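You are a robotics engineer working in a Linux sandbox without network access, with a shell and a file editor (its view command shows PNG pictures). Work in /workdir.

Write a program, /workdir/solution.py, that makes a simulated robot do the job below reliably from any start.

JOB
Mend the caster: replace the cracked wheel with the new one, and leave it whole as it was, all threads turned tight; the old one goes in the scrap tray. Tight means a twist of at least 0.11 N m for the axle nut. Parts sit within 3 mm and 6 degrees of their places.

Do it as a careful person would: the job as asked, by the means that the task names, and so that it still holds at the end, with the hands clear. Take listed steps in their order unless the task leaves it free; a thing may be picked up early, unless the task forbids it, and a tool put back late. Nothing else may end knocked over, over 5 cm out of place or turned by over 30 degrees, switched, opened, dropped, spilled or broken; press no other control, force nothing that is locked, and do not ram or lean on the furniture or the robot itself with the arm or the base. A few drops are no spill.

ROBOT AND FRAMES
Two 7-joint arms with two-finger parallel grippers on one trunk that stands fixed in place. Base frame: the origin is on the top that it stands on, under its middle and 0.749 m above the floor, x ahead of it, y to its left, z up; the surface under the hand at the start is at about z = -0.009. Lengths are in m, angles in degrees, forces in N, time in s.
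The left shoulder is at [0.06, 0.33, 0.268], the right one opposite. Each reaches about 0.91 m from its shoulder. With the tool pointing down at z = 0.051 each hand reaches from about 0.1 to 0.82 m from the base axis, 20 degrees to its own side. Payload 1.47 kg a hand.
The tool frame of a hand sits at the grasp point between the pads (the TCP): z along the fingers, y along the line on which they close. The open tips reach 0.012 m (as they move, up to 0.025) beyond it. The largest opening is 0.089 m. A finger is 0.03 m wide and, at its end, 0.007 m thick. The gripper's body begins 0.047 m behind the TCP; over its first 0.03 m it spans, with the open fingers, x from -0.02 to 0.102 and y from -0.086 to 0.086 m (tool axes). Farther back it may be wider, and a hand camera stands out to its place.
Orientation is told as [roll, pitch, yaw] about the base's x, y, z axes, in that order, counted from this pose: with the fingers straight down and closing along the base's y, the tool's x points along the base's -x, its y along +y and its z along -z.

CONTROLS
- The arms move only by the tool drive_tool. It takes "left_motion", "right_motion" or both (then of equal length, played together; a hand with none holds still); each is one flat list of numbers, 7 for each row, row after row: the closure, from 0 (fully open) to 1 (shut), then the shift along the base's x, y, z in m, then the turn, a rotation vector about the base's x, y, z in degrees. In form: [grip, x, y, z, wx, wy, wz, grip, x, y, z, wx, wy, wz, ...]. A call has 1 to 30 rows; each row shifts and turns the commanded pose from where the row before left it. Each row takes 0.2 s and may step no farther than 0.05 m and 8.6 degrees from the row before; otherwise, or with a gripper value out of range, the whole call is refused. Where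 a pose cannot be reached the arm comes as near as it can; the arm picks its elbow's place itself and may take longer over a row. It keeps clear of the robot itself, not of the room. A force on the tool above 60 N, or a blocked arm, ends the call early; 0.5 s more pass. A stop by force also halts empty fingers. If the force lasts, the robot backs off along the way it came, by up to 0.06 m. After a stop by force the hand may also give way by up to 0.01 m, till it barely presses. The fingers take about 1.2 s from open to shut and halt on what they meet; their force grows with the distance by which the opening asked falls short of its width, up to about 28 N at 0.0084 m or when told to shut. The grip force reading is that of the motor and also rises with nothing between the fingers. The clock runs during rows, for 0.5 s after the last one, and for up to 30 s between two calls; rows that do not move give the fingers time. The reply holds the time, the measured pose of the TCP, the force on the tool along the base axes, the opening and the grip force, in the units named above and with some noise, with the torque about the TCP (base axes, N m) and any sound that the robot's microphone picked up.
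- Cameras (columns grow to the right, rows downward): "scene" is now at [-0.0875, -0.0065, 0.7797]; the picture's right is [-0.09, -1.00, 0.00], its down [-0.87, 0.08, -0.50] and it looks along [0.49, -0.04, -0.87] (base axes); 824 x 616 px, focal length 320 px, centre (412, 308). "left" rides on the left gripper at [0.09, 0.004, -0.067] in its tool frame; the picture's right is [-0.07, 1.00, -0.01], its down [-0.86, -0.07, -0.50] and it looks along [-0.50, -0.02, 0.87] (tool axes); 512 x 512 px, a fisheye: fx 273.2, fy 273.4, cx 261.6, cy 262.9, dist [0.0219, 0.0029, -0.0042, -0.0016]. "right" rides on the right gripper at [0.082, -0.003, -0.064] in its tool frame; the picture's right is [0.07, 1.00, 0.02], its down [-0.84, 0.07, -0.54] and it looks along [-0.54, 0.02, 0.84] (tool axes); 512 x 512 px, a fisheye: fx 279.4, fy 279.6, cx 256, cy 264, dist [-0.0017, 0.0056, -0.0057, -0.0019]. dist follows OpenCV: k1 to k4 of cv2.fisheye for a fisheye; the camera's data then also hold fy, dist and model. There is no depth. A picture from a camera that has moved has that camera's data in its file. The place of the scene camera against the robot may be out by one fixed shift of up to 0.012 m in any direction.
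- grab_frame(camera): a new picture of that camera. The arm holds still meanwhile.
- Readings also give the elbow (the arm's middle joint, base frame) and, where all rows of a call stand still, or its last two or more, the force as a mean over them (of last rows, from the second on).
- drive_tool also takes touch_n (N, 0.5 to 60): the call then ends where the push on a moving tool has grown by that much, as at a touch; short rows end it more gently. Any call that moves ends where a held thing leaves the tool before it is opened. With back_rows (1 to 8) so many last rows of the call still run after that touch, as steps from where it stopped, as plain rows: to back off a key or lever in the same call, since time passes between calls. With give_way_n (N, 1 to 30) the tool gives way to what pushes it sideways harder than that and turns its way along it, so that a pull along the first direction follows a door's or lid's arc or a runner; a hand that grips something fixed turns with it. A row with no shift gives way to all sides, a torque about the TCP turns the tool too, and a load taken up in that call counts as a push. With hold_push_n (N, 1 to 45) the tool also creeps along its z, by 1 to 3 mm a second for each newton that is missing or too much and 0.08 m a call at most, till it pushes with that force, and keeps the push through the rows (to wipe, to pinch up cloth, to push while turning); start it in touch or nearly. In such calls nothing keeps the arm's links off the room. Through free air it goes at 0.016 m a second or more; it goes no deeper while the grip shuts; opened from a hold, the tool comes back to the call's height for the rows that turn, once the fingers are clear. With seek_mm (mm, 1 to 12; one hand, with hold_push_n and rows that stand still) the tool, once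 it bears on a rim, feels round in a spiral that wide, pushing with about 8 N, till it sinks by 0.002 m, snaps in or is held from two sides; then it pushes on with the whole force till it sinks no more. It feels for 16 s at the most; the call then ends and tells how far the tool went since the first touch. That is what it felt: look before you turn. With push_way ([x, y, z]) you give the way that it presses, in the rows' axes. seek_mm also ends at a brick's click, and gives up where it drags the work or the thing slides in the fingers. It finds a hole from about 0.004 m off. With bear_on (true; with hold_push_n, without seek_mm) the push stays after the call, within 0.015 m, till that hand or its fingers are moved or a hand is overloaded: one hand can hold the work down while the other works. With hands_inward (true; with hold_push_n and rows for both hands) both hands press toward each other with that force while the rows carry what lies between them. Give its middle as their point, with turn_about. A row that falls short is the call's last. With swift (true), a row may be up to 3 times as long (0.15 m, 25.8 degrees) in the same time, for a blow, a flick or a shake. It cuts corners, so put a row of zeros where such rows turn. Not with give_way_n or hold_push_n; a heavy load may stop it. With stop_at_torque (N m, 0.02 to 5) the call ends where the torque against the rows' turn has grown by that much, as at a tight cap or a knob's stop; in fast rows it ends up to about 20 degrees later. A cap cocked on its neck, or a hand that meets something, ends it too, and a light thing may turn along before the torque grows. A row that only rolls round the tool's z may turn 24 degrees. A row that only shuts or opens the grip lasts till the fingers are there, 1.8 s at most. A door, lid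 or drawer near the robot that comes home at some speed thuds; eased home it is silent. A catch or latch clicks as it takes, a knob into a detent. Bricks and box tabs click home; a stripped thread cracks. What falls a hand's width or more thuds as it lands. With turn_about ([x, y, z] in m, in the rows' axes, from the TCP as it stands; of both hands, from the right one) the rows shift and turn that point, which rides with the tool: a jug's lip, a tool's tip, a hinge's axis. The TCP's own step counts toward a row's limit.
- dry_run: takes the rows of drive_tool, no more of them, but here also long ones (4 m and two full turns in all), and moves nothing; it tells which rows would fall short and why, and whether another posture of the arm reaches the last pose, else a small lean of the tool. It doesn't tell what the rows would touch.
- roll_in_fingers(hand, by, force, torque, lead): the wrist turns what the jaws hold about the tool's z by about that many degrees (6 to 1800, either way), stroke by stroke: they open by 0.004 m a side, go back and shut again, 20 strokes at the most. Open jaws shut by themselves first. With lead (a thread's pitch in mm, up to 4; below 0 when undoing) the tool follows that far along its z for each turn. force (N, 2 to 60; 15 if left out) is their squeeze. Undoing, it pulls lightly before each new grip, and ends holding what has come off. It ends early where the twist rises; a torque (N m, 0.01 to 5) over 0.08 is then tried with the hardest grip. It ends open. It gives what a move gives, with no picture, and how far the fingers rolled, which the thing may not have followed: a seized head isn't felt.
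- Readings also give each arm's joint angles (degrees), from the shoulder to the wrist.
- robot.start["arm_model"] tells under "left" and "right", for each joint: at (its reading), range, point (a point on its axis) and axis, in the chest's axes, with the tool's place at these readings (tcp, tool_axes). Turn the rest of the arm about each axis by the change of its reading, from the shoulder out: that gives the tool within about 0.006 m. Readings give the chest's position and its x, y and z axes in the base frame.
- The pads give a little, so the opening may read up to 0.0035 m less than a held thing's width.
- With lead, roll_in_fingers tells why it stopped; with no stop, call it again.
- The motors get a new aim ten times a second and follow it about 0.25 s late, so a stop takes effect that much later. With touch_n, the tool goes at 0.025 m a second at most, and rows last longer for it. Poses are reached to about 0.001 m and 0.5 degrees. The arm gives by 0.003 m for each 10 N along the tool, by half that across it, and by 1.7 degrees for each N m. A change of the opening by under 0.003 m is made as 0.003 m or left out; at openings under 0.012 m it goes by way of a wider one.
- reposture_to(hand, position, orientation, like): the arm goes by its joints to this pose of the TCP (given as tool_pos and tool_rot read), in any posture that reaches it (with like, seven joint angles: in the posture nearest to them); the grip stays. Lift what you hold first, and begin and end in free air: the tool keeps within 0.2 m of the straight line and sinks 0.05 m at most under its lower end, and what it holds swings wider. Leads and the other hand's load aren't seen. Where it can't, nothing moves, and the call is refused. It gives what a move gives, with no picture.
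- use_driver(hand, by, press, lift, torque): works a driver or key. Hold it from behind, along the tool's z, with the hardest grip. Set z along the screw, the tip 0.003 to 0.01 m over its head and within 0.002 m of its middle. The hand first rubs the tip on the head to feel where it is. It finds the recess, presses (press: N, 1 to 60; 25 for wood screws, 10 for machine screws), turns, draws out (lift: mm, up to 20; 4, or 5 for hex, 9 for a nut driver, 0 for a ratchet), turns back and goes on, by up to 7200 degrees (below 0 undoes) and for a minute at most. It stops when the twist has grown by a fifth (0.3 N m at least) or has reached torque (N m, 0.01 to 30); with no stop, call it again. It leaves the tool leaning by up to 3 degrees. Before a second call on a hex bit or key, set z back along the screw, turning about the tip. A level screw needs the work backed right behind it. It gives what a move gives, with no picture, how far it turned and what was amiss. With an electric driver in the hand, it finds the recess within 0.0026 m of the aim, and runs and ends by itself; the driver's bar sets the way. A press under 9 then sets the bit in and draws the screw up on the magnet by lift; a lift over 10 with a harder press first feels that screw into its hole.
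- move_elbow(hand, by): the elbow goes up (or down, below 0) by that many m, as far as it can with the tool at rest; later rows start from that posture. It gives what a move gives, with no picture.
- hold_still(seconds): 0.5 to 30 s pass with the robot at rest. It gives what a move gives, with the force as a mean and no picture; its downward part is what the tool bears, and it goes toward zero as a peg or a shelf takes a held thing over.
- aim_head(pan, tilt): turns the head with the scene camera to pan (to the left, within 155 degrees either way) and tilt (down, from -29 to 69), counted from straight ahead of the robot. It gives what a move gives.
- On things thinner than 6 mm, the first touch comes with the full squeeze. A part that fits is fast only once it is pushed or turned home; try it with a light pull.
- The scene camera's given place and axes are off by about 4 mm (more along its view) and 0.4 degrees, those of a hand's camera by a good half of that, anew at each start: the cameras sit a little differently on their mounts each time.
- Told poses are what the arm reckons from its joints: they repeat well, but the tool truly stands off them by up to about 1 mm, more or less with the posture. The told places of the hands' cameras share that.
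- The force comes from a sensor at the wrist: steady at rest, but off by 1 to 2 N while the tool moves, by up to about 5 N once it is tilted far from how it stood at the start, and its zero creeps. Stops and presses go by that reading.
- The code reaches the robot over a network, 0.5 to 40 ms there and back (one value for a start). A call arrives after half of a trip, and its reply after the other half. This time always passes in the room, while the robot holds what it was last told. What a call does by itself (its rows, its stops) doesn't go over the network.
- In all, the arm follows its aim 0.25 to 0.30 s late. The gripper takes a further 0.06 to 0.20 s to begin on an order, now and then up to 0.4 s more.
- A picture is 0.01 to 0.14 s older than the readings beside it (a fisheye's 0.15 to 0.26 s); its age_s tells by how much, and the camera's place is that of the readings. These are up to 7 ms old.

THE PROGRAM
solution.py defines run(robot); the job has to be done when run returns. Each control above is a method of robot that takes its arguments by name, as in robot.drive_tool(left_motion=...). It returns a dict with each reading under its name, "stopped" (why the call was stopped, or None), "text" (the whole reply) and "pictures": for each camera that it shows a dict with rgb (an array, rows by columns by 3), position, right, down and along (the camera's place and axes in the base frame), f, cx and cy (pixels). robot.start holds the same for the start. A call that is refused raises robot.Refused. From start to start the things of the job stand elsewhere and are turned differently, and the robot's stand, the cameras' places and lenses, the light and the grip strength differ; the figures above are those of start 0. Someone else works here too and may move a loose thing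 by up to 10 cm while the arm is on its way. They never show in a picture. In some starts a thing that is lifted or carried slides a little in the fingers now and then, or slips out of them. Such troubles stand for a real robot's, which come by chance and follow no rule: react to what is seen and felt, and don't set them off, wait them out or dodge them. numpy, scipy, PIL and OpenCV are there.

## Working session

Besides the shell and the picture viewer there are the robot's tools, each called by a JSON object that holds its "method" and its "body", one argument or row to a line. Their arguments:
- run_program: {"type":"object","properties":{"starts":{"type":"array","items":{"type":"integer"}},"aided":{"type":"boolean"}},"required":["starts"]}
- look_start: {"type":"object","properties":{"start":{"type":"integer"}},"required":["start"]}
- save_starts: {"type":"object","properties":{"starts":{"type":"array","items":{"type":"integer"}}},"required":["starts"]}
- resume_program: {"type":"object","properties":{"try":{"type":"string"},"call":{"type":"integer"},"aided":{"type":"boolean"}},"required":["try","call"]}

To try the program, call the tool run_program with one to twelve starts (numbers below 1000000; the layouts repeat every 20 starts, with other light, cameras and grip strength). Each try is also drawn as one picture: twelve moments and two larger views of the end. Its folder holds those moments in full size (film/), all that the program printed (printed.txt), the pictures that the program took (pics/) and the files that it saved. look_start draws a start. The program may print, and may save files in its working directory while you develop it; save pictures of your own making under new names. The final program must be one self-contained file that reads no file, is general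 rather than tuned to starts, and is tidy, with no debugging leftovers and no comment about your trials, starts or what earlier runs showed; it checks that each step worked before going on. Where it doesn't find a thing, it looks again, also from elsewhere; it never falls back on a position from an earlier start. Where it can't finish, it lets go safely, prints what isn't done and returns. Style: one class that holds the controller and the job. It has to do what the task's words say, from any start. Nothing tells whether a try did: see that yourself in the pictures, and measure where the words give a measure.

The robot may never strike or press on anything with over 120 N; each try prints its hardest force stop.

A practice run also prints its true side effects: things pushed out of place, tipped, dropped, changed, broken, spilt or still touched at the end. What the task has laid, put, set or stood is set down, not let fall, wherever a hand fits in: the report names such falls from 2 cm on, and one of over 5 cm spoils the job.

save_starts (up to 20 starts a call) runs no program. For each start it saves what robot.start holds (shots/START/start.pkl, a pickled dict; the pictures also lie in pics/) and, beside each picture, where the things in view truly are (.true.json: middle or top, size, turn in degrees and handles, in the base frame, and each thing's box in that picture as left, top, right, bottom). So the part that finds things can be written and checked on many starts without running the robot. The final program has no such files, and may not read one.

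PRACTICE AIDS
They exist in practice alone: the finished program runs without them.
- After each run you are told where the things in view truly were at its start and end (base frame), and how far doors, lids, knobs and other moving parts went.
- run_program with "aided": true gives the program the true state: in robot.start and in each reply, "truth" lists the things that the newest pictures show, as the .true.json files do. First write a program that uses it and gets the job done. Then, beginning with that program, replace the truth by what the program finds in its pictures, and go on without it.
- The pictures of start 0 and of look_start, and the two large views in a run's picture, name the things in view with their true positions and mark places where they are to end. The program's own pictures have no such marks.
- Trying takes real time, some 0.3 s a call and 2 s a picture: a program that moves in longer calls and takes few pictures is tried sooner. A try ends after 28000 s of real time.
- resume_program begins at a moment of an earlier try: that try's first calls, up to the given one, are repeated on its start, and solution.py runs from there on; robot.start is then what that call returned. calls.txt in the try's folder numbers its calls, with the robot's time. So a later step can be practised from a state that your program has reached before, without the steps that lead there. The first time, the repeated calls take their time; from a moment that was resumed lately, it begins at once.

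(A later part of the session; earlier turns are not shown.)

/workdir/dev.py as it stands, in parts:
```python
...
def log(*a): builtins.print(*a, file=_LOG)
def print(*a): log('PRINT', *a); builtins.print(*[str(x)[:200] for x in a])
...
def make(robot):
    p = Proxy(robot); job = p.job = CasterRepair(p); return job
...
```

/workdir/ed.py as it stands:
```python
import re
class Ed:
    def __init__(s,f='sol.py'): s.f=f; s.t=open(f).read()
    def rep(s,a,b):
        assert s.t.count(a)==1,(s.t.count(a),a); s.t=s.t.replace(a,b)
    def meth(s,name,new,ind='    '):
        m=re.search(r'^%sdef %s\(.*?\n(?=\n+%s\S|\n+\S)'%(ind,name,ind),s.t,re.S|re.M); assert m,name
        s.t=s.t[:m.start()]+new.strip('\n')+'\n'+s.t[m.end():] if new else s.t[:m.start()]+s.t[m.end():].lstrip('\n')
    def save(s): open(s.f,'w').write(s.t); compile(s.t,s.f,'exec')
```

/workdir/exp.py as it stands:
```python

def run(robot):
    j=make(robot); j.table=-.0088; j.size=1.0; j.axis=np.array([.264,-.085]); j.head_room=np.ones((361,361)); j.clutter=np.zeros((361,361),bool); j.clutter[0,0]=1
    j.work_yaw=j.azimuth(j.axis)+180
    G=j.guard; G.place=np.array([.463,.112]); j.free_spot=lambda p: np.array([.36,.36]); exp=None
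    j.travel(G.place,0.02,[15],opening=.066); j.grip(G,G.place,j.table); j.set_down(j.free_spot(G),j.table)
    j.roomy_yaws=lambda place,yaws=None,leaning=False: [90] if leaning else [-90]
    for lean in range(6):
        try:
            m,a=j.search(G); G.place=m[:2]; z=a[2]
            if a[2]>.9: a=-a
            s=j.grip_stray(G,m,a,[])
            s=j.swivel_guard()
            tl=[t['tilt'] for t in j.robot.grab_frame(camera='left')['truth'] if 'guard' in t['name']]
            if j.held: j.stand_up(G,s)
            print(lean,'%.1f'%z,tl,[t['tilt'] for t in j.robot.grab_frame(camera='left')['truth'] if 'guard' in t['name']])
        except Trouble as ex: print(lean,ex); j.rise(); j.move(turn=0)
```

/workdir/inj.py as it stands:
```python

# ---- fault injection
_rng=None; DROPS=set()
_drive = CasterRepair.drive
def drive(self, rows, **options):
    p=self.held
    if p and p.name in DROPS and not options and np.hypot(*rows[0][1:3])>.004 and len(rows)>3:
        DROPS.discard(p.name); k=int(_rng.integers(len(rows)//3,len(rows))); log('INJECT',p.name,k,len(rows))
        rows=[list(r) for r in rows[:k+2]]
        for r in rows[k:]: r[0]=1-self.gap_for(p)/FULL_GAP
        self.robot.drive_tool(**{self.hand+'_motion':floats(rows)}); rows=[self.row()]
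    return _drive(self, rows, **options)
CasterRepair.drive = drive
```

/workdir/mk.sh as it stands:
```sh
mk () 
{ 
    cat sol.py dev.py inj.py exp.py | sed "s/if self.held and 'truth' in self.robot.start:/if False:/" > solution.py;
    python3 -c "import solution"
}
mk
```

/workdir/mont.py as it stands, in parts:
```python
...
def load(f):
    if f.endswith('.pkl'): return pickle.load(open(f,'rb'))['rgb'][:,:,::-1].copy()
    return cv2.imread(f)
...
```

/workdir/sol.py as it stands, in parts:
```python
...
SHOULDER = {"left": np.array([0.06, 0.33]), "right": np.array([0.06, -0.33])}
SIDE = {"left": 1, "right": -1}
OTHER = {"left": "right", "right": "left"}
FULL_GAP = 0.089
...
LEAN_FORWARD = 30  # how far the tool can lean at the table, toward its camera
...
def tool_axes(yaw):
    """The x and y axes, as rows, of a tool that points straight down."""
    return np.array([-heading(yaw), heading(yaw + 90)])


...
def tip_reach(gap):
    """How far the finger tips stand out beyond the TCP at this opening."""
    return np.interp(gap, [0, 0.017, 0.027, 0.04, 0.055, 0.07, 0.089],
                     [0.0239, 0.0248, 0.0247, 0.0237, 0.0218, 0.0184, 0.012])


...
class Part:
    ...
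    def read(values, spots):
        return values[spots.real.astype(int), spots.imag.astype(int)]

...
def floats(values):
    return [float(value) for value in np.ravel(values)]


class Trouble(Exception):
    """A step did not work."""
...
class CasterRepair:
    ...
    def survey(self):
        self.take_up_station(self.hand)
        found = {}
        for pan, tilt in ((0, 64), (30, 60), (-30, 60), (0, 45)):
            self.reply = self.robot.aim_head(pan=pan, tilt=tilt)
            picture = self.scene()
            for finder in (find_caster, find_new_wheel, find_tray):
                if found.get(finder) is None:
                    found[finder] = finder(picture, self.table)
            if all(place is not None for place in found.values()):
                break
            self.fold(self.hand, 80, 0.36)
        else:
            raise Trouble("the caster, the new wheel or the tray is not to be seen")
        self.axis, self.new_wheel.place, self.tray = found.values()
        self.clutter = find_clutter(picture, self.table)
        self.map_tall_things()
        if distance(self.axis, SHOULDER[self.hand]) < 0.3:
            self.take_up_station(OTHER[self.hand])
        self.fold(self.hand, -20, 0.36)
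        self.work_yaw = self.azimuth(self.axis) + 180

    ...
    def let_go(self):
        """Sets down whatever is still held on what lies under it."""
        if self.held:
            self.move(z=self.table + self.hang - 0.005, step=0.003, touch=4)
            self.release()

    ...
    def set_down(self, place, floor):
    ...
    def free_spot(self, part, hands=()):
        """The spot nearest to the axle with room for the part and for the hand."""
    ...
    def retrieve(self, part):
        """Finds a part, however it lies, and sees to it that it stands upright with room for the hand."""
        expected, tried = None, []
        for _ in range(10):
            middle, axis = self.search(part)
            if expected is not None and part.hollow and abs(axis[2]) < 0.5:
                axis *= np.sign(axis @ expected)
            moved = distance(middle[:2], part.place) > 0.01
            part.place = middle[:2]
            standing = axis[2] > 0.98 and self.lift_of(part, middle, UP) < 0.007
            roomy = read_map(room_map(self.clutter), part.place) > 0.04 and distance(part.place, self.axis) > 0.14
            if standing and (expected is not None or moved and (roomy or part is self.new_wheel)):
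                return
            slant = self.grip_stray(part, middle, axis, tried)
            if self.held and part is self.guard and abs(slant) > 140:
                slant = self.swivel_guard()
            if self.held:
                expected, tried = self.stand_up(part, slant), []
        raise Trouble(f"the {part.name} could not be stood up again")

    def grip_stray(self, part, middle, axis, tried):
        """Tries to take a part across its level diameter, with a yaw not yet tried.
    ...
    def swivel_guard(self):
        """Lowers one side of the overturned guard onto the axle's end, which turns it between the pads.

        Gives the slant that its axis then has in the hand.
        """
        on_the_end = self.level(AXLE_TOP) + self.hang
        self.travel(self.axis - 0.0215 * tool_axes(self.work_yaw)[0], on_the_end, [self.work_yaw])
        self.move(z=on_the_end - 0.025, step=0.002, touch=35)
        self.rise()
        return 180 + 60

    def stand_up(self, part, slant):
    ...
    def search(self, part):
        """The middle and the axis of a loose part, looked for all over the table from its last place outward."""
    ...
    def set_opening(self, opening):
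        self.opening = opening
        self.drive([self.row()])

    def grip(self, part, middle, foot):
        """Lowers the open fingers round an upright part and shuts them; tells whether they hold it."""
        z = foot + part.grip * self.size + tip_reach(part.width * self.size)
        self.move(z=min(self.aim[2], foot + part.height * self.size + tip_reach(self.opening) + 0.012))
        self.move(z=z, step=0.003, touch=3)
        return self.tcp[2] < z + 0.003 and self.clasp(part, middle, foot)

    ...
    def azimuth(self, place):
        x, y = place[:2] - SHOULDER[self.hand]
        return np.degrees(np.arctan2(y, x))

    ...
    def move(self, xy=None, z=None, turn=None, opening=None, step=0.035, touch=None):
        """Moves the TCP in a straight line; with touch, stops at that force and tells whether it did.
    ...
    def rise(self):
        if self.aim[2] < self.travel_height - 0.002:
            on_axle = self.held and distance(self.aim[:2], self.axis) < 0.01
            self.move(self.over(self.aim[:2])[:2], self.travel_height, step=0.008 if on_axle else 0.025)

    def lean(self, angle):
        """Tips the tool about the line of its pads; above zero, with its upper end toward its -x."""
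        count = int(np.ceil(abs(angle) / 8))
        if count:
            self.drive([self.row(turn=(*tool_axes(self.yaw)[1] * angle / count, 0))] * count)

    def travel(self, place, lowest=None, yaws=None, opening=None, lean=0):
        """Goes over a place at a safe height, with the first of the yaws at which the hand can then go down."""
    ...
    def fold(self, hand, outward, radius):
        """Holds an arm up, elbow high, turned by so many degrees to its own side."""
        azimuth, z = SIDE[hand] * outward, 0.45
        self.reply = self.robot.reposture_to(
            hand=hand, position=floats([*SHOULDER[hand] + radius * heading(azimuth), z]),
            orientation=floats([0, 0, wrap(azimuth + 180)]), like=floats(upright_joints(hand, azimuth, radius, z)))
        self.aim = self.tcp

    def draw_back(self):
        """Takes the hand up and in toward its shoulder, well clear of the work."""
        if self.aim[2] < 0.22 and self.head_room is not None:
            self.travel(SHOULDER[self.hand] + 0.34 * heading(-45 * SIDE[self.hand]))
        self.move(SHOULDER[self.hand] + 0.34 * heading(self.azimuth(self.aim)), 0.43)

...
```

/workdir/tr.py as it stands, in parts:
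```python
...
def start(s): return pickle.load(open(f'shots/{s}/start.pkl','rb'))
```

```bash
cd /workdir && cut -c1-220 runs/025_start60/log.txt; sed -n 1,16p runs/023_start60/log.txt | cut -c1-200; for d in 020 021 022 023; do sed -n 608,616p runs/${d}_start60/calls.txt | tr '\n' ';'; echo; done
```

```text
    #2 drive  t 935.9 [0.463, 0.1126, 0.1636] [0.0, 0.0, 14.9] F [0.8, -0.3, -0.5] M [0.04, 0.11, -0.03] g 0.0661  
> grip (guard,[0.463, 0.112],-0.0088)
    #3 drive  t 937.4 [0.4631, 0.1126, 0.0343] [0.0, 0.0, 15.0] F [0.4, -0.3, -0.3] M [0.04, 0.05, -0.03] g 0.0661  
    #4 drive {'touch_n': 3} t 939.4 [0.4631, 0.1123, 0.0149] [0.0, -0.1, 15.0] F [0.1, -0.9, -0.1] M [0.14, 0.02, -0.03] g 0.0661  
    #5 drive  t 941.3 [0.4631, 0.1123, 0.015] [0.0, -0.1, 15.0] F [0.4, -0.7, 0.3] M [0.1, 0.05, -0.04] g 0.054  
< grip True
> set_down ([0.36, 0.36],-0.0088)
    #6 drive  t 943.2 [0.4628, 0.1127, 0.1629] [0.0, 0.0, 15.0] F [0.0, -0.5, -0.2] M [0.07, -0.01, -0.04] g 0.054  
    #8 drive  t 946.0 [0.3592, 0.3601, 0.163] [-0.1, -0.1, 15.0] F [0.8, -0.5, -0.6] M [0.07, 0.11, -0.04] g 0.0533  
    #9 drive  t 946.7 [0.36, 0.36, 0.1516] [0.0, -0.1, 15.1] F [0.2, -0.7, -0.1] M [0.1, 0.03, -0.03] g 0.0167 stopped in row 1 (left hand): the held thing left the tool ['heard: thud']
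    #10 hold_  t 948.2 [0.3599, 0.36, 0.1517] [0.0, -0.1, 15.1] F [0.2, -0.5, 0.0] M [0.06, 0.04, -0.03] g 0.0  
    #11 drive  t 950.2 [0.3599, 0.36, 0.1516] [0.0, -0.1, 15.1] F [0.3, -0.6, -0.1] M [0.08, 0.03, -0.03] g 0.0697  
    #2 drive  t 935.9 [0.4631, 0.1126, 0.1637] [0.0, 0.0, 15.0] F [0.7, -0.7, -0.4] M [0.11, 0.11, -0.03] g 0.0661  
> grip (guard,[0.463, 0.112],-0.0088)
    #3 drive  t 937.2 [0.4628, 0.1129, 0.0339] [0.0, 0.1, 15.0] F [0.3, -0.9, -0.2] M [0.12, 0.05, -0.03] g 0.0661  
    #4 drive {'touch_n': 3} t 939.2 [0.4633, 0.1125, 0.0148] [0.0, 0.0, 15.1] F [0.3, -1.0, -0.1] M [0.15, 0.04, -0.03] g 0.0661  
    #5 drive  t 941.1 [0.4632, 0.1126, 0.015] [0.0, 0.0, 15.1] F [0.1, -0.9, 0.2] M [0.15, 0.02, -0.03] g 0.054  
< grip True
> set_down ([0.36, 0.36],-0.0088)
    #6 drive  t 942.9 [0.4627, 0.1131, 0.1635] [0.0, 0.1, 15.1] F [0.5, -0.6, -0.1] M [0.08, 0.07, -0.03] g 0.054  
    #8 drive  t 945.8 [0.3599, 0.3601, 0.1634] [0.0, 0.0, 15.1] F [0.7, -1.1, -0.5] M [0.16, 0.1, -0.03] g 0.054  
    #9 drive  t 946.9 [0.3595, 0.3605, 0.0656] [0.0, 0.1, 15.1] F [0.1, -0.3, -0.6] M [0.05, 0.02, -0.03] g 0.054  
    #10 drive {'touch_n': 3} t 949.3 [0.3595, 0.3607, 0.0231] [0.0, 0.0, 15.1] F [0.4, -0.8, -0.1] M [0.11, 0.06, -0.03] g 0.054  
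    #11 drive {'touch_n': 2.5} t 952.3 [0.3596, 0.3604, 0.015] [0.0, 0.0, 15.1] F [0.7, -0.9, 0.6] M [0.11, 0.1, -0.03] g 0.054 stopped in row 13 (left hand): TOUCH 
    #12 pic 1 scene
      T new wheel [0.055, -0.145, 0.006] yaw 89.0 tilt 0 [-0.009, 0.022]
      T wheel bearing [0.264, -0.085, 0.062] yaw -86.0 tilt 0 [0.055, 0.07]
      T thread guard [0.359, 0.361, -0.004] yaw -159.0 tilt 180 [-0.009, 0.002]
608 927.8 s drive_tool;609 928.8 s hold_still;610 928.8 s grab_frame;611 928.9 s dry_run;612 930.8 s drive_tool;613 931.9 s hold_still;614 931.9 s dry_run;615 933.9 s drive_tool;616 934.9 s hold_still;
608 927.8 s drive_tool;609 928.8 s hold_still;610 928.8 s grab_frame;611 928.9 s dry_run;612 930.8 s drive_tool;613 931.9 s hold_still;614 931.9 s dry_run;615 933.9 s drive_tool;616 935.2 s drive_tool;
608 927.8 s drive_tool;609 928.8 s hold_still;610 928.8 s grab_frame;611 928.9 s dry_run;612 930.8 s drive_tool;613 931.9 s hold_still;614 931.9 s dry_run;615 934.5 s drive_tool;616 935.9 s drive_tool;
608 927.8 s drive_tool;609 928.8 s hold_still;610 928.8 s grab_frame;611 928.9 s dry_run;612 930.8 s drive_tool;613 931.9 s hold_still;614 931.9 s dry_run;615 935.9 s drive_tool;616 937.2 s drive_tool;
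```

```bash
cd /workdir && python3 - <<'EOF'
t=open('exp.py').read()
t=t.replace("    j.travel(G.place,0.02,[15],opening=.066); j.grip(G,G.place,j.table); j.set_down(j.free_spot(G),j.table)\n","    try: j.travel(G.place,0.02,[15],opening=.066); j.grip(G,G.place,j.table); j.set_down(j.free_spot(G),j.table)\n    except Trouble as ex: print(ex)\n")
open('exp.py','w').write(t)
EOF
bash mk.sh
```

```text
(no output)
```

{"method": "resume_program", "body": {
  "try": "019_start60",
  "call": 613,
  "aided": true
}}

```text
start 60: the program ran to its end; ended at 1368 s after 247 calls; force stops 0; side effects: none; picture: runs/026_start60/film.png
truly, at the start (base frame, m): new wheel middle [0.055, -0.145, 0.006], turned 89.0 degrees; thread guard middle [0.264, -0.085, 0.068], turned -86.0 degrees; axle spacer middle [0.264, -0.085, 0.078], turned -86.0 degrees; thick washer middle [0.264, -0.085, 0.085], turned -86.0 degrees; axle nut middle [0.264, -0.085, 0.093], turned -86.0 degrees; axle cap middle [0.264, -0.085, 0.108], turned -86.0 degrees; cracked wheel middle [0.264, -0.085, 0.046], turned -86.0 degrees; scrap top [0.272, 0.121, -0.005], turned -87.0 degrees; duct tape middle [0.558, 0.083, 0.014], turned -82.0 degrees; scrap tray middle [0.272, 0.121, 0.009], turned -87.0 degrees; caster leaflet middle [0.511, -0.347, 0.123], turned -80.0 degrees; rubber mallet middle [0.533, 0.447, 0.018], turned -59.0 degrees; washer rest middle [0.253, -0.396, -0.002], turned -27.0 degrees
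truly, at the end (base frame, m): new wheel middle [0.055, -0.145, 0.006], turned 89.0 degrees; wheel bearing middle [0.264, -0.085, 0.062], turned -86.0 degrees; thread guard middle [0.365, 0.37, -0.004], turned 177.0 degrees; axle spacer middle [0.447, 0.072, -0.005], turned 99.0 degrees; thick washer middle [0.259, -0.256, -0.007], turned 66.0 degrees; axle nut middle [0.426, 0.008, -0.004], turned 53.0 degrees; axle cap middle [0.343, 0.057, 0.003], turned 128.0 degrees; cracked wheel middle [0.264, -0.085, 0.046], turned -86.0 degrees; scrap top [0.273, 0.129, -0.005], turned -88.0 degrees; rubber mallet middle [0.533, 0.447, 0.018], turned -59.0 degrees; scrap tray middle [0.273, 0.129, 0.009], turned -88.0 degrees; duct tape middle [0.558, 0.083, 0.014], turned -82.0 degrees
0 -1.0 [127] [0]
1 1.0 [33] [180]
2 -1.0 [141] [180]
3 -1.0 [134] []
4 -1.0 [123] [0]
5 1.0 [44] [180]
```

```bash
cd /workdir && grep -A22 "touch_n': 35" runs/026_start60/log.txt | grep -E "touch_n|guard|thud" | cut -c1-200 | head -60
```

```text
    #41 drive {'touch_n': 35} t 1003.4 [0.2536, -0.0642, 0.1061] [-0.2, 0.3, 116.0] F [-1.5, 7.6, 11.0] M [-0.13, -0.07, 0.02] g 0.0527  
      T thread guard [0.253, -0.064, 0.145] yaw 31.0 tilt 127 [0.114, 0.177]
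> stand_up (guard,240)
    #48 drive {'touch_n': 2.5} t 1018.7 [0.3597, 0.3587, 0.0257] [-0.2, 59.7, 90.4] F [0.6, 0.0, 0.4] M [0.0, 0.08, -0.14] g 0.0527 stopped in row 25 (left hand): TOUCH 
    #80 drive {'touch_n': 35} t 1072.0 [0.2578, -0.0721, 0.1137] [-0.3, 1.4, 115.9] F [1.8, -3.6, 18.8] M [-0.16, -0.09, -0.04] g 0.0524  
      T thread guard [0.254, -0.063, 0.143] yaw -167.0 tilt 33 [0.12, 0.166]
> stand_up (guard,240)
    #87 drive {'touch_n': 2.5} t 1087.0 [0.359, 0.3629, 0.0279] [-0.6, 60.0, 89.7] F [0.5, -0.4, -0.3] M [-0.04, 0.03, -0.08] g 0.0524 stopped in row 23 (left hand): TOUCH 
      T thread guard [0.359, 0.388, -0.004] yaw -165.0 tilt 180 [-0.009, 0.002]
> search (guard)
    #119 drive {'touch_n': 35} t 1138.4 [0.2553, -0.0639, 0.1157] [-0.1, 0.7, 116.2] F [-3.3, 3.7, 10.5] M [-0.09, 0.0, -0.08] g 0.0524  
      T thread guard [0.254, -0.061, 0.146] yaw 38.0 tilt 141 [0.12, 0.171]
> stand_up (guard,240)
    #126 drive {'touch_n': 2.5} t 1154.2 [0.3599, 0.3605, 0.0285] [-0.6, 60.0, 89.4] F [0.1, -0.2, 0.1] M [-0.01, 0.04, -0.05] g 0.0524 stopped in row 28 (left hand): TOUCH 
      T thread guard [0.353, 0.31, -0.004] yaw 4.0 tilt 180 [-0.009, 0.002]
> search (guard)
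    #158 drive {'touch_n': 35} t 1207.7 [0.2532, -0.0646, 0.1071] [0.0, 0.3, 116.1] F [-0.5, 0.8, -0.2] M [0.01, 0.07, -0.02] g 0.0544  
      T thread guard [0.253, -0.062, 0.145] yaw -149.0 tilt 134 [0.121, 0.169]
> stand_up (guard,240)
    #165 drive {'touch_n': 2.5} t 1222.7 [0.3603, 0.36, 0.0302] [0.0, 60.0, 90.1] F [0.2, -0.6, 0.4] M [0.03, 0.02, -0.03] g 0.0544 stopped in row 24 (left hand): TOUCH 
> search (guard)
    #197 drive {'touch_n': 35} t 1277.4 [0.2532, -0.0665, 0.1065] [0.0, 0.4, 115.9] F [-3.2, 4.1, 7.1] M [-0.03, 0.0, -0.04] g 0.0533  
      T thread guard [0.254, -0.065, 0.146] yaw 40.0 tilt 123 [0.116, 0.175]
> stand_up (guard,240)
    #204 drive {'touch_n': 2.5} t 1292.7 [0.3597, 0.3594, 0.0256] [-0.2, 60.2, 90.1] F [0.3, -0.5, 0.3] M [0.0, 0.05, -0.07] g 0.0533 stopped in row 26 (left hand): TOUCH 
      T thread guard [0.357, 0.359, -0.004] yaw -9.0 tilt 0 [-0.009, 0.002]
> search (guard)
    #236 drive {'touch_n': 35} t 1345.7 [0.2577, -0.0699, 0.1148] [-0.3, 1.1, 116.2] F [1.6, -0.4, 11.9] M [-0.08, -0.07, 0.01] g 0.0536  
      T thread guard [0.256, -0.067, 0.141] yaw -165.0 tilt 44 [0.117, 0.165]
> stand_up (guard,240)
    #243 drive {'touch_n': 2.5} t 1362.1 [0.3597, 0.3593, 0.0271] [-0.3, 60.1, 90.5] F [0.5, -0.3, 0.1] M [-0.01, 0.05, -0.08] g 0.0536 stopped in row 26 (left hand): TOUCH 
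      T thread guard [0.365, 0.37, -0.004] yaw 177.0 tilt 180 [-0.009, 0.002]
```

```bash
cd /workdir && cat > /tmp/e.py <<'EOF'
from ed import *
e=Ed()
e.rep("""        self.travel(self.axis - 0.0215 * tool_axes(self.work_yaw)[0], on_the_end, [self.work_yaw])
        self.move(z=on_the_end - 0.025, step=0.002, touch=35)
        self.rise()
        return 180 + 60
""","""        self.travel(self.axis - 0.015 * tool_axes(self.work_yaw)[0], on_the_end, [self.work_yaw], lean=-LEAN_FORWARD)
        self.lean(-LEAN_FORWARD)
        self.move(z=on_the_end - 0.028, step=0.002, touch=35)
        self.rise()
        self.lean(LEAN_FORWARD)
        return 230 + LEAN_FORWARD
""")
e.save()
EOF
PYTHONPATH=. python3 /tmp/e.py; sed -i 's/range(6)/range(8)/' exp.py; bash mk.sh
```

```text
(no output)
```

{"method": "resume_program", "body": {
  "try": "019_start60",
  "call": 613,
  "aided": true
}}

```text
start 60: the program ran to its end; ended at 1488 s after 332 calls; force stops 0; side effects: none; picture: runs/027_start60/film.png
truly, at the start (base frame, m): new wheel middle [0.055, -0.145, 0.006], turned 89.0 degrees; thread guard middle [0.264, -0.085, 0.068], turned -86.0 degrees; axle spacer middle [0.264, -0.085, 0.078], turned -86.0 degrees; thick washer middle [0.264, -0.085, 0.085], turned -86.0 degrees; axle nut middle [0.264, -0.085, 0.093], turned -86.0 degrees; axle cap middle [0.264, -0.085, 0.108], turned -86.0 degrees; cracked wheel middle [0.264, -0.085, 0.046], turned -86.0 degrees; scrap top [0.272, 0.121, -0.005], turned -87.0 degrees; duct tape middle [0.558, 0.083, 0.014], turned -82.0 degrees; scrap tray middle [0.272, 0.121, 0.009], turned -87.0 degrees; caster leaflet middle [0.511, -0.347, 0.123], turned -80.0 degrees; rubber mallet middle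 [0.533, 0.447, 0.018], turned -59.0 degrees; washer rest middle [0.253, -0.396, -0.002], turned -27.0 degrees
truly, at the end (base frame, m): new wheel middle [0.055, -0.145, 0.006], turned 89.0 degrees; wheel bearing middle [0.264, -0.085, 0.062], turned -86.0 degrees; thread guard middle [0.368, 0.33, -0.004], turned 118.0 degrees; axle spacer middle [0.447, 0.072, -0.005], turned 99.0 degrees; thick washer middle [0.259, -0.256, -0.007], turned 66.0 degrees; axle nut middle [0.426, 0.008, -0.004], turned 53.0 degrees; axle cap middle [0.343, 0.057, 0.003], turned 128.0 degrees; cracked wheel middle [0.264, -0.086, 0.046], turned -86.0 degrees; scrap top [0.273, 0.129, -0.005], turned -88.0 degrees; rubber mallet middle [0.533, 0.447, 0.018], turned -59.0 degrees; scrap tray middle [0.273, 0.129, 0.009], turned -88.0 degrees; duct tape middle [0.558, 0.083, 0.014], turned -82.0 degrees
0 -1.0 [156] []
1 -1.0 [102] [0]
2 1.0 [0] [0]
3 1.0 [27] [180]
4 the guard slipped out of the fingers
5 -1.0 [139] [180]
6 -1.0 [145] []
7 -1.0 [180] [180]
```

```bash
cd /workdir && grep -A22 "touch_n': 35" runs/027_start60/log.txt | grep -E "touch_n|thud" | cut -c1-170 | head -60
```

```text
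    #42 drive {'touch_n': 35} t 1005.7 [0.2534, -0.0669, 0.1041] [0.0, -30.9, 115.9] F [-7.1, 11.4, 4.7] M [0.15, 0.17, -0.04] g 0.0533  
    #43 drive {'touch_n': 35} t 1006.5 [0.2526, -0.0674, 0.1021] [0.1, -30.9, 115.8] F [-7.6, 10.9, 5.4] M [0.15, 0.17, -0.04] g 0.0533  
    #51 drive {'touch_n': 2.5} t 1023.9 [0.361, 0.3586, 0.0273] [-1.0, 59.8, 89.8] F [0.5, -0.9, 0.3] M [0.03, 0.04, -0.1] g 0.0533 stopped in row 26 (left hand): TOUCH 
    #84 drive {'touch_n': 35} t 1078.4 [0.2573, -0.0715, 0.1078] [-0.2, -30.0, 116.1] F [-1.5, 3.1, 7.4] M [-0.06, 0.01, -0.04] g 0.0544  
    #85 drive {'touch_n': 35} t 1079.2 [0.2561, -0.0722, 0.1028] [-0.2, -30.2, 116.1] F [-0.4, 0.5, 0.3] M [0.01, 0.03, -0.03] g 0.0544  
    #93 drive {'touch_n': 2.5} t 1095.5 [0.3593, 0.3599, 0.0231] [-0.7, 59.9, 89.8] F [0.3, -0.9, 0.1] M [-0.01, 0.04, -0.08] g 0.0544 stopped in row 28 (left hand): TOUC
    #126 drive {'touch_n': 35} t 1148.8 [0.2556, -0.0656, 0.1037] [-0.1, -30.9, 116.3] F [-3.7, 12.2, 10.1] M [0.26, 0.12, 0.01] g 0.0533  
    #134 drive {'touch_n': 2.5} t 1165.8 [0.3592, 0.358, 0.0244] [-0.6, 59.7, 89.6] F [0.7, -0.9, 0.1] M [-0.01, 0.06, -0.1] g 0.0533 stopped in row 27 (left hand): TOUCH
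    #167 drive {'touch_n': 35} t 1218.9 [0.2579, -0.0715, 0.1369] [0.3, -29.9, 115.7] F [0.5, -1.5, -0.1] M [0.15, 0.08, -0.05] g 0.0527 stopped in row 21 (left hand): TO
    #175 drive {'touch_n': 2.5} t 1235.0 [0.3603, 0.361, 0.0245] [0.1, 59.8, 90.1] F [0.3, -0.3, 0.2] M [-0.05, 0.05, -0.05] g 0.0527 stopped in row 28 (left hand): TOUCH
    #237 drive {'touch_n': 35} t 1328.2 [0.2545, -0.0686, 0.1011] [0.1, -30.6, 116.1] F [-5.0, 7.9, 2.7] M [0.12, 0.15, -0.04] g 0.054  
    #245 drive {'touch_n': 2.5} t 1344.2 [0.3599, 0.3574, 0.0288] [-0.6, 60.0, 89.5] F [0.0, -0.4, 0.0] M [-0.05, 0.02, -0.02] g 0.054 stopped in row 25 (left hand): TOUC
    #278 drive {'touch_n': 35} t 1396.5 [0.2556, -0.068, 0.1012] [0.0, -30.6, 116.4] F [-3.0, 6.3, 2.0] M [0.2, 0.04, -0.07] g 0.054  
    #279 drive {'touch_n': 35} t 1397.3 [0.2555, -0.0679, 0.0997] [0.0, -30.6, 116.3] F [-4.2, 7.4, 4.1] M [0.2, 0.1, -0.06] g 0.054  
    #287 drive {'touch_n': 2.5} t 1412.8 [0.3598, 0.3583, 0.0279] [0.0, 59.7, 90.1] F [0.3, -0.8, 0.2] M [0.02, 0.05, -0.04] g 0.054 stopped in row 24 (left hand): TOUCH 
    #320 drive {'touch_n': 35} t 1466.9 [0.2561, -0.0682, 0.1052] [0.1, -30.8, 116.3] F [-6.0, 11.4, 12.5] M [0.33, 0.08, -0.04] g 0.0524  
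    #328 drive {'touch_n': 2.5} t 1482.7 [0.36, 0.3583, 0.027] [-0.2, 59.8, 89.8] F [0.2, 0.0, 0.3] M [-0.04, 0.05, -0.04] g 0.0524 stopped in row 25 (left hand): TOUCH 
```

```bash
cd /workdir && cat > /tmp/e.py <<'EOF'
from ed import *
e=Ed()
e.meth('swivel_guard','''    def turn_over(self, part):
        """Passes the held part to the other hand, fingers facing fingers, and has that one set it down."""
        giver, taker = self.hand, OTHER[self.hand]
        hang = part.grip * self.size + tip_reach(part.width * self.size)
        apart = self.hang + hang - part.height * self.size
        self.draw_back()
        for outward in (120, 20):
            self.fold(taker, outward, 0.4)
        for hand in (giver, taker):
            side = SIDE[hand]
            self.reply = self.robot.reposture_to(hand=hand, position=[0.36, 0.06 * side, 0.43],
                                                 orientation=[-90 * side, 90 - 45 * side, 0])
        meeting = self.tcp + [0, SIDE[taker] * apart, 0]
        self.held = None
        self.use_hand(taker)
        try:
            self.set_opening(FULL_GAP)
            self.move(meeting[:2], meeting[2], step=0.005, touch=6)
            if not self.clasp(part, meeting[:2], 0):
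                raise Trouble(f"the other hand missed the {part.name}")
            self.reply = self.robot.drive_tool(**{f"{giver}_motion": floats(np.zeros(7))})
            self.move(meeting[:2] + [0, SIDE[taker] * 0.15])
            self.hang, self.offset = hang, 0
            self.fold_both(taker)
            self.set_down(self.free_spot(part, SHOULDER), self.table)
        finally:
            self.let_go()
            self.take_up_station(giver)
''')
e.rep("""            if self.held and part is self.guard and abs(slant) > 140:
                slant = self.swivel_guard()
            if self.held:
""","""            if self.held and part is self.guard and abs(slant) > 140:
                return self.turn_over(part)
            if self.held:
""")
e.meth('take_up_station','''    def use_hand(self, hand):
        self.hand = hand
        self.aim, self.opening = self.tcp, self.gap

    def fold_both(self, worker):
        for hand, stops, radius in ((OTHER[worker], (20, 120, 172), 0.48), (worker, (-20,), 0.36)):
            for outward in stops:
                self.fold(hand, outward, radius)

    def take_up_station(self, worker):
        """Turns the other arm to the back and makes this one the working arm."""
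        for hand in (OTHER[worker], worker):
            self.use_hand(hand)
            self.draw_back()
        self.fold_both(worker)
''')
e.save()
EOF
PYTHONPATH=. python3 /tmp/e.py
cat > exp.py <<'EOF'

def run(robot):
    j=make(robot); j.table=-.0088; j.size=1.0; j.axis=np.array([.264,-.085]); j.head_room=np.ones((361,361)); j.clutter=np.zeros((361,361),bool); j.clutter[0,0]=1
    j.work_yaw=j.azimuth(j.axis)+180
    G=j.guard; G.place=np.array([.463,.112]); j.free_spot=lambda p,h=0: np.array([.45,-.1]); exp=None
    for lean in range(3):
        try:
            m,a=j.search(G); G.place=m[:2]; z=a[2]
            if a[2]>.9: a=-a
            s=j.grip_stray(G,m,a,[])
            j.turn_over(G)
            print(lean,'%.1f'%z,[t['tilt'] for t in j.robot.grab_frame(camera='scene')['truth'] if 'guard' in t['name']])
        except Trouble as ex: print(lean,ex); j.rise(); j.move(turn=0)
        if lean==1: j.take_up_station('right')
_cl=CasterRepair.clasp
def clasp(self,*a,**k):
    r=_cl(self,*a,**k); self.robot.grab_frame(camera='scene'); log('JOINTS',self.reply['left_joint angles'],self.reply['right_joint angles']); return r
CasterRepair.clasp=clasp
EOF
bash mk.sh; python3 - <<'EOF'
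import pickle
s=pickle.load(open('/workdir/shots/0/start.pkl','rb'))
for h in ('left','right'): print([j['range'] for j in s['arm_model'][h]['joints']] if 'joints' in s['arm_model'][h] else s['arm_model'][h].keys())
EOF
```

```text
dict_keys(['at', 'range', 'point', 'axis', 'slides', 'tcp', 'tool_axes'])
dict_keys(['at', 'range', 'point', 'axis', 'slides', 'tcp', 'tool_axes'])
```

{"method": "resume_program", "body": {
  "try": "019_start60",
  "call": 613,
  "aided": true
}}

```text
start 60: the program ran to its end; ended at 1159 s after 132 calls; force stops 0; side effects: none; picture: runs/028_start60/film.png
truly, at the start (base frame, m): new wheel middle [0.055, -0.145, 0.006], turned 89.0 degrees; thread guard middle [0.264, -0.085, 0.068], turned -86.0 degrees; axle spacer middle [0.264, -0.085, 0.078], turned -86.0 degrees; thick washer middle [0.264, -0.085, 0.085], turned -86.0 degrees; axle nut middle [0.264, -0.085, 0.093], turned -86.0 degrees; axle cap middle [0.264, -0.085, 0.108], turned -86.0 degrees; cracked wheel middle [0.264, -0.085, 0.046], turned -86.0 degrees; scrap top [0.272, 0.121, -0.005], turned -87.0 degrees; duct tape middle [0.558, 0.083, 0.014], turned -82.0 degrees; scrap tray middle [0.272, 0.121, 0.009], turned -87.0 degrees; caster leaflet middle [0.511, -0.347, 0.123], turned -80.0 degrees; rubber mallet middle [0.533, 0.447, 0.018], turned -59.0 degrees; washer rest middle [0.253, -0.396, -0.002], turned -27.0 degrees
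truly, at the end (base frame, m): new wheel middle [0.055, -0.145, 0.006], turned 89.0 degrees; wheel bearing middle [0.264, -0.085, 0.062], turned -86.0 degrees; thread guard middle [0.451, -0.098, -0.004], turned -120.0 degrees; axle spacer middle [0.447, 0.071, -0.005], turned 99.0 degrees; thick washer middle [0.259, -0.256, -0.007], turned 66.0 degrees; axle nut middle [0.426, 0.008, -0.004], turned 53.0 degrees; axle cap middle [0.343, 0.057, 0.003], turned 128.0 degrees; cracked wheel middle [0.264, -0.085, 0.046], turned -86.0 degrees; scrap top [0.273, 0.129, -0.005], turned -88.0 degrees; caster leaflet middle [0.511, -0.363, 0.123], turned -80.0 degrees
0 a move was cut short (stopped in row 1 (left hand): the held thing left the tool; the commanded pose is now the measured one)
1 the other hand missed the guard
2 the place for the guard is not free
```

```bash
cd /workdir && grep -v "^      T [^t]" runs/028_start60/log.txt | sed 's/ F \[/ F[/; s/ M \[[^]]*\]//' | awk '/grip_stray/{p=1} p' | grep -v -E "hold_|pic|find_pose|thick" | cut -c1-230 | head -130
```

```text
> grip_stray (guard,[0.4644, 0.1122, -0.0027],[-0.0046, 0.014, -0.9999],())
    #18 drive  t 948.6 [0.4629, 0.1131, 0.1633] [-0.2, 0.1, 150.0] F[0.1, -0.6, -0.3] g 0.07  
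    #19 drive  t 949.4 [0.4629, 0.1132, 0.1634] [-0.2, 0.0, 150.0] F[0.2, -0.6, -0.4] g 0.07  
    #20 drive {'touch_n': 3} t 956.0 [0.4627, 0.113, 0.074] [-0.2, 0.1, 150.0] F[0.7, -0.7, -0.5] g 0.07  
    #21 drive {'touch_n': 3} t 960.6 [0.4627, 0.1128, 0.0186] [-0.1, 0.1, 150.0] F[0.2, -0.5, 0.3] g 0.07 stopped in row 21 (left hand): TOUCH 
    #22 drive  t 961.4 [0.4623, 0.1129, 0.0215] [-0.2, 0.0, 150.0] F[0.5, -0.5, -0.2] g 0.07  
    #23 drive  t 963.4 [0.4645, 0.1107, 0.0275] [-0.1, 0.2, 149.9] F[0.5, -0.5, -0.2] g 0.0 stopped in row 1 (left hand): the held thing left the tool 
PRINT 0 a move was cut short (stopped in row 1 (left hand): the held thing left the tool; the commanded pose is now the measured one)
    #25 drive  t 967.5 [0.4654, 0.1102, 0.1621] [-0.1, 0.2, 149.9] F[0.6, -1.1, -0.6] g 0.0  
    #26 drive  t 968.2 [0.4653, 0.1101, 0.1621] [-0.1, 0.2, 149.9] F[0.5, -1.1, -0.3] g 0.0  
> search (guard)
    #28 drive  t 969.6 [0.4667, 0.1117, 0.1629] [-0.1, 0.3, 149.9] F[0.6, -1.1, -0.5] g 0.0736  
      T thread guard [0.477, 0.129, -0.004] yaw -156.0 tilt 180 [-0.009, 0.002]
    #32 drive  t 971.9 [0.3861, 0.1547, 0.1623] [-0.1, 0.4, 149.9] F[0.5, -0.7, 0.0] g 0.0887  
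    #36 drive  t 977.1 [0.4779, 0.127, 0.162] [-0.2, -0.1, -135.0] F[0.5, -0.8, -0.2] g 0.0887  
    #40 drive  t 979.4 [0.3969, 0.1673, 0.1626] [0.0, 0.0, -135.2] F[0.3, -0.7, -0.6] g 0.0887  
< search ([0.4773, 0.1304, -0.0017],[0.0223, -0.0445, -0.9988])
> grip_stray (guard,[0.4773, 0.1304, -0.0017],[0.0223, -0.0445, -0.9988],())
    #44 drive  t 983.3 [0.4769, 0.1307, 0.1637] [0.1, 0.2, -134.7] F[0.8, -0.8, -0.2] g 0.07  
    #45 drive  t 984.1 [0.4771, 0.1304, 0.163] [0.0, 0.2, -134.7] F[0.5, -0.9, -0.1] g 0.07  
    #46 drive {'touch_n': 3} t 990.6 [0.4769, 0.1304, 0.0731] [0.0, 0.2, -134.8] F[0.2, -0.6, -0.1] g 0.07  
    #47 drive {'touch_n': 3} t 992.7 [0.4774, 0.1304, 0.0566] [0.1, 0.2, -134.7] F[0.2, -0.6, 1.1] g 0.07 stopped in row 7 (left hand): TOUCH 
    #48 drive  t 993.4 [0.4771, 0.1303, 0.0608] [0.0, 0.2, -134.7] F[0.4, -0.5, -0.2] g 0.07  
    #49 drive  t 995.8 [0.4777, 0.1304, 0.1628] [0.0, 0.2, -134.7] F[0.6, -0.7, -0.2] g 0.07  
< grip_stray 179.0863
    #51 drive  t 997.8 [0.3, 0.0889, 0.1626] [0.1, 0.2, -134.8] F[0.5, -0.6, 0.0] g 0.07  
    #52 drive  t 1000.0 [0.3005, 0.0899, 0.4297] [0.1, 0.2, -134.7] F[0.5, -0.2, -0.4] g 0.07  
    #53 repos  t 1002.4 [0.3002, 0.0894, 0.4296] [0.0, 0.2, -134.8] F[0.5, -0.7, -0.7] g 0.07  
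    #54 repos  t 1005.9 [0.3002, 0.0894, 0.4297] [0.0, 0.2, -134.8] F[0.6, -0.8, -0.7] g 0.07  
    #55 repos  t 1011.5 [0.3602, 0.06, 0.4295] [-90.0, 44.9, -0.1] F[0.6, -0.5, -0.2] g 0.07  
    #56 repos  t 1013.8 [0.3602, 0.0601, 0.4296] [-90.0, 44.9, 0.0] F[0.9, -0.6, -0.1] g 0.07  
    #57 drive  t 1014.5 [0.3593, -0.0603, 0.4302] [-89.8, 44.9, -180.0] F[-0.6, -0.1, 0.0] g 0.0887  
    #58 drive {'touch_n': 6} t 1019.5 [0.362, 0.0472, 0.4298] [-89.8, 44.9, -180.0] F[-0.5, 0.0, 0.2] g 0.0887  
    #59 drive  t 1021.5 [0.362, 0.047, 0.4297] [-89.8, 44.9, -180.0] F[-0.3, -0.1, 0.0] g 0.0  
    #60 drive  t 1023.3 [0.362, 0.047, 0.4297] [-89.8, 44.9, -180.0] F[-0.3, -0.1, 0.2] g 0.07  
JOINTS [68.8, -50.5, -44.1, 148.9, 71.6, 45.2, -156.4] [69.1, -29.0, -32.2, 140.4, 97.5, 47.9, -78.6]
    #62 drive  t 1025.0 [0.273, -0.064, 0.4301] [-89.8, 44.9, 180.0] F[-0.3, -0.1, 0.2] g 0.07  
    #63 drive  t 1026.2 [0.3127, 0.1022, 0.4298] [-90.0, 44.9, 0.0] F[0.6, -0.4, 0.1] g 0.07  
    #64 repos  t 1029.5 [0.3128, 0.1022, 0.4298] [-90.0, 44.9, -0.1] F[0.6, -0.2, -0.2] g 0.07  
    #65 repos  t 1033.1 [0.3128, 0.1022, 0.4298] [-90.0, 44.9, -0.1] F[0.6, -0.2, -0.3] g 0.07  
    #66 repos  t 1035.7 [0.3128, 0.1022, 0.4298] [-90.0, 44.9, -0.1] F[0.5, -0.4, -0.4] g 0.07  
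    #67 repos  t 1039.3 [0.3987, 0.2066, 0.4497] [0.0, 0.1, 160.2] F[0.5, -1.1, -0.1] g 0.07  
PRINT 1 the other hand missed the guard
    #68 drive  t 1040.1 [0.3986, 0.2065, 0.4495] [0.0, 0.1, 160.1] F[0.7, -0.8, -0.2] g 0.07  
    #69 drive  t 1040.8 [0.3788, 0.2137, 0.4301] [0.0, 0.2, 160.1] F[0.3, -0.4, -0.3] g 0.07  
    #70 drive  t 1043.2 [-0.2775, -0.3762, 0.43] [0.0, 0.0, 8.0] F[0.1, 0.2, -0.3] g 0.07  
    #71 repos  t 1045.6 [-0.2775, -0.3763, 0.43] [0.0, 0.0, 8.0] F[0.1, 0.2, -0.2] g 0.07  
    #72 repos  t 1049.1 [-0.2775, -0.3762, 0.43] [0.0, 0.0, 8.0] F[-0.1, 0.0, -0.3] g 0.07  
    #73 repos  t 1051.7 [-0.2775, -0.3762, 0.43] [0.0, 0.0, 8.0] F[0.0, 0.2, -0.3] g 0.07  
    #74 repos  t 1057.0 [0.3985, -0.2068, 0.4501] [-0.1, -0.2, -159.9] F[-0.2, -0.1, -0.4] g 0.07  
> search (guard)
    #76 drive  t 1060.3 [0.478, 0.1328, 0.1633] [0.1, -0.1, -159.9] F[-0.1, 0.3, 0.0] g 0.0887  
    #80 drive  t 1062.7 [0.4171, 0.0652, 0.1626] [-0.1, -0.1, -159.9] F[-0.1, 0.4, -0.1] g 0.0887  
    #84 drive  t 1066.5 [0.4774, 0.1284, 0.1624] [0.1, -0.3, -159.8] F[0.4, 0.0, -0.2] g 0.0887  
    #88 drive  t 1069.6 [0.4174, 0.0622, 0.1624] [0.0, -0.1, -159.8] F[0.1, -0.1, 0.0] g 0.0887  
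< search ([0.479, 0.1292, -0.0018],[-0.0229, -0.0415, -0.9989])
> grip_stray (guard,[0.479, 0.1292, -0.0018],[-0.0229, -0.0415, -0.9989],())
    #92 drive  t 1072.8 [0.479, 0.1299, 0.1625] [0.2, 0.0, -165.1] F[0.0, -0.1, -0.1] g 0.07  
    #93 drive  t 1073.5 [0.4789, 0.1297, 0.1627] [0.1, 0.1, -165.1] F[0.0, 0.1, 0.2] g 0.07  
    #94 drive {'touch_n': 3} t 1080.1 [0.4791, 0.1302, 0.0731] [0.1, 0.1, -165.1] F[0.0, 0.2, -0.1] g 0.07  
    #95 drive {'touch_n': 3} t 1085.0 [0.4789, 0.1311, 0.015] [0.2, 0.1, -165.1] F[0.1, 0.2, 0.1] g 0.07 stopped in row 21 (right hand): TOUCH 
    #96 drive  t 1085.8 [0.4788, 0.1297, 0.0194] [0.1, 0.1, -165.1] F[0.2, 0.1, 0.1] g 0.07  
    #97 drive  t 1087.7 [0.4788, 0.1307, 0.0193] [0.1, 0.1, -165.1] F[-0.1, -0.1, 0.0] g 0.0536  
      T thread guard [0.477, 0.131, -0.004] yaw -155.0 tilt 180 [-0.009, 0.002]
JOINTS [-166.1, 6.1, -6.4, 72.7, 0.6, 101.4, -0.6] [37.8, 45.1, 12.6, 88.2, -12.2, 48.1, 40.1]
    #99 drive  t 1089.5 [0.4788, 0.1298, 0.1629] [0.1, 0.0, -165.1] F[0.3, 0.2, -0.3] g 0.0536  
< grip_stray 178.1169
    #101 drive  t 1094.3 [0.3003, -0.0878, 0.1631] [0.1, 0.0, -0.2] F[0.0, -0.3, -0.4] g 0.0536  
    #102 drive  t 1096.5 [0.301, -0.0883, 0.4306] [-0.1, 0.3, 0.0] F[0.0, 0.0, -0.3] g 0.0536  
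    #103 repos  t 1099.0 [0.3009, -0.0879, 0.4306] [0.0, 0.1, 0.1] F[0.0, 0.0, -0.4] g 0.0536  
    #104 repos  t 1101.7 [0.3009, -0.088, 0.4306] [0.0, 0.1, 0.1] F[0.0, 0.0, -0.4] g 0.0536  
    #105 repos  t 1105.1 [0.3597, -0.0594, 0.4303] [-90.2, 44.9, 179.9] F[0.0, -0.2, -0.1] g 0.0536  
    #106 repos  t 1109.7 [0.3598, -0.0595, 0.4304] [-90.1, 44.9, 180.0] F[-0.3, -0.1, 0.1] g 0.0536  
    #107 drive  t 1110.9 [0.3602, 0.0601, 0.4298] [-89.7, 45.1, 0.3] F[0.4, -0.7, -0.3] g 0.0887  
    #108 drive {'touch_n': 6} t 1114.7 [0.3603, -0.0196, 0.4303] [-89.7, 45.1, 0.3] F[0.5, -0.5, -0.3] g 0.0887  
    #109 drive  t 1116.8 [0.3595, -0.0194, 0.4297] [-89.6, 45.1, 0.3] F[-0.3, -0.6, -0.2] g 0.0533  
      T thread guard [0.359, -0.036, 0.43] yaw 180.0 tilt 90 [0.392, 0.468]
JOINTS [82.1, -40.9, -43.0, 143.2, 87.2, 37.6, -166.0] [57.7, -43.3, -37.6, 148.2, 78.3, 54.8, -69.1]
    #111 drive  t 1118.2 [0.3597, -0.0195, 0.4302] [-89.7, 45.1, 0.2] F[0.6, -0.4, 0.1] g 0.0533  
    #112 drive  t 1119.8 [0.3594, 0.13, 0.4296] [-89.7, 45.1, 0.2] F[0.2, -0.5, -0.4] g 0.0533  
    #113 repos  t 1122.1 [0.3598, 0.1294, 0.4296] [-89.7, 45.1, 0.2] F[0.3, -0.4, -0.2] g 0.0533  
    #114 repos  t 1125.6 [0.3599, 0.1296, 0.4297] [-89.7, 45.1, 0.2] F[0.1, -0.5, -0.4] g 0.0533  
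    #115 repos  t 1127.4 [0.3599, 0.1296, 0.4297] [-89.7, 45.1, 0.2] F[0.3, -0.4, -0.5] g 0.0533  
    #116 repos  t 1131.1 [0.3985, 0.2069, 0.4502] [-0.3, 0.0, 159.9] F[0.2, -0.4, -0.4] g 0.0533  
> set_down ([0.45, -0.1],-0.0088)
    #118 drive  t 1135.1 [0.4503, -0.1003, 0.1626] [0.1, 0.2, 160.3] F[0.9, 0.7, 0.2] g 0.0533  
    #119 drive  t 1136.3 [0.4495, -0.1007, 0.0639] [-0.2, 0.0, 159.9] F[0.4, -1.1, -0.4] g 0.0533  
    #120 drive {'touch_n': 3} t 1137.0 [0.4494, -0.1007, 0.0636] [-0.2, 0.0, 159.9] F[0.2, -0.7, -0.3] g 0.0533 stopped in row 1 (left hand): TOUCH 
    #121 drive {'touch_n': 4} t 1138.5 [0.4495, -0.1005, 0.0553] [-0.3, 0.0, 159.9] F[0.2, -0.2, 0.1] g 0.0533 stopped in row 5 (left hand): TOUCH 
    #122 drive  t 1139.7 [0.4495, -0.1006, 0.0556] [-0.1, 0.1, 159.8] F[0.1, 0.4, 0.3] g 0.0697  
    #123 drive  t 1141.3 [0.4495, -0.1005, 0.1628] [-0.2, 0.0, 159.9] F[0.3, -0.5, -0.6] g 0.0697  
    #125 drive  t 1143.3 [0.2999, 0.0902, 0.1623] [0.0, 0.1, 159.9] F[0.1, -0.9, -0.1] g 0.0697  
    #126 drive  t 1145.5 [0.3008, 0.09, 0.4294] [0.1, 0.0, 159.9] F[0.3, -0.7, 0.1] g 0.0697  
    #127 drive  t 1147.9 [-0.2772, -0.3773, 0.4308] [0.2, -0.1, 8.0] F[0.3, -0.2, 0.1] g 0.0884  
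    #128 repos  t 1149.8 [-0.2771, -0.3774, 0.4308] [0.2, 0.0, 8.0] F[0.1, -0.3, 0.0] g 0.0884  
    #129 repos  t 1152.6 [-0.2772, -0.3776, 0.4308] [0.2, 0.0, 8.0] F[0.1, -0.1, 0.1] g 0.0884  
    #130 repos  t 1154.3 [-0.2771, -0.3778, 0.4308] [0.2, 0.0, 8.0] F[0.2, -0.2, 0.4] g 0.0884  
    #131 repos  t 1158.6 [0.3978, -0.2069, 0.4501] [0.0, -0.1, -160.0] F[0.0, -0.1, 0.4] g 0.0884  
PRINT 2 the place for the guard is not free
    #132 drive  t 1159.3 [0.3976, -0.2069, 0.45] [0.0, -0.1, -160.1] F[0.0, -0.1, 0.1] g 0.0884  
```

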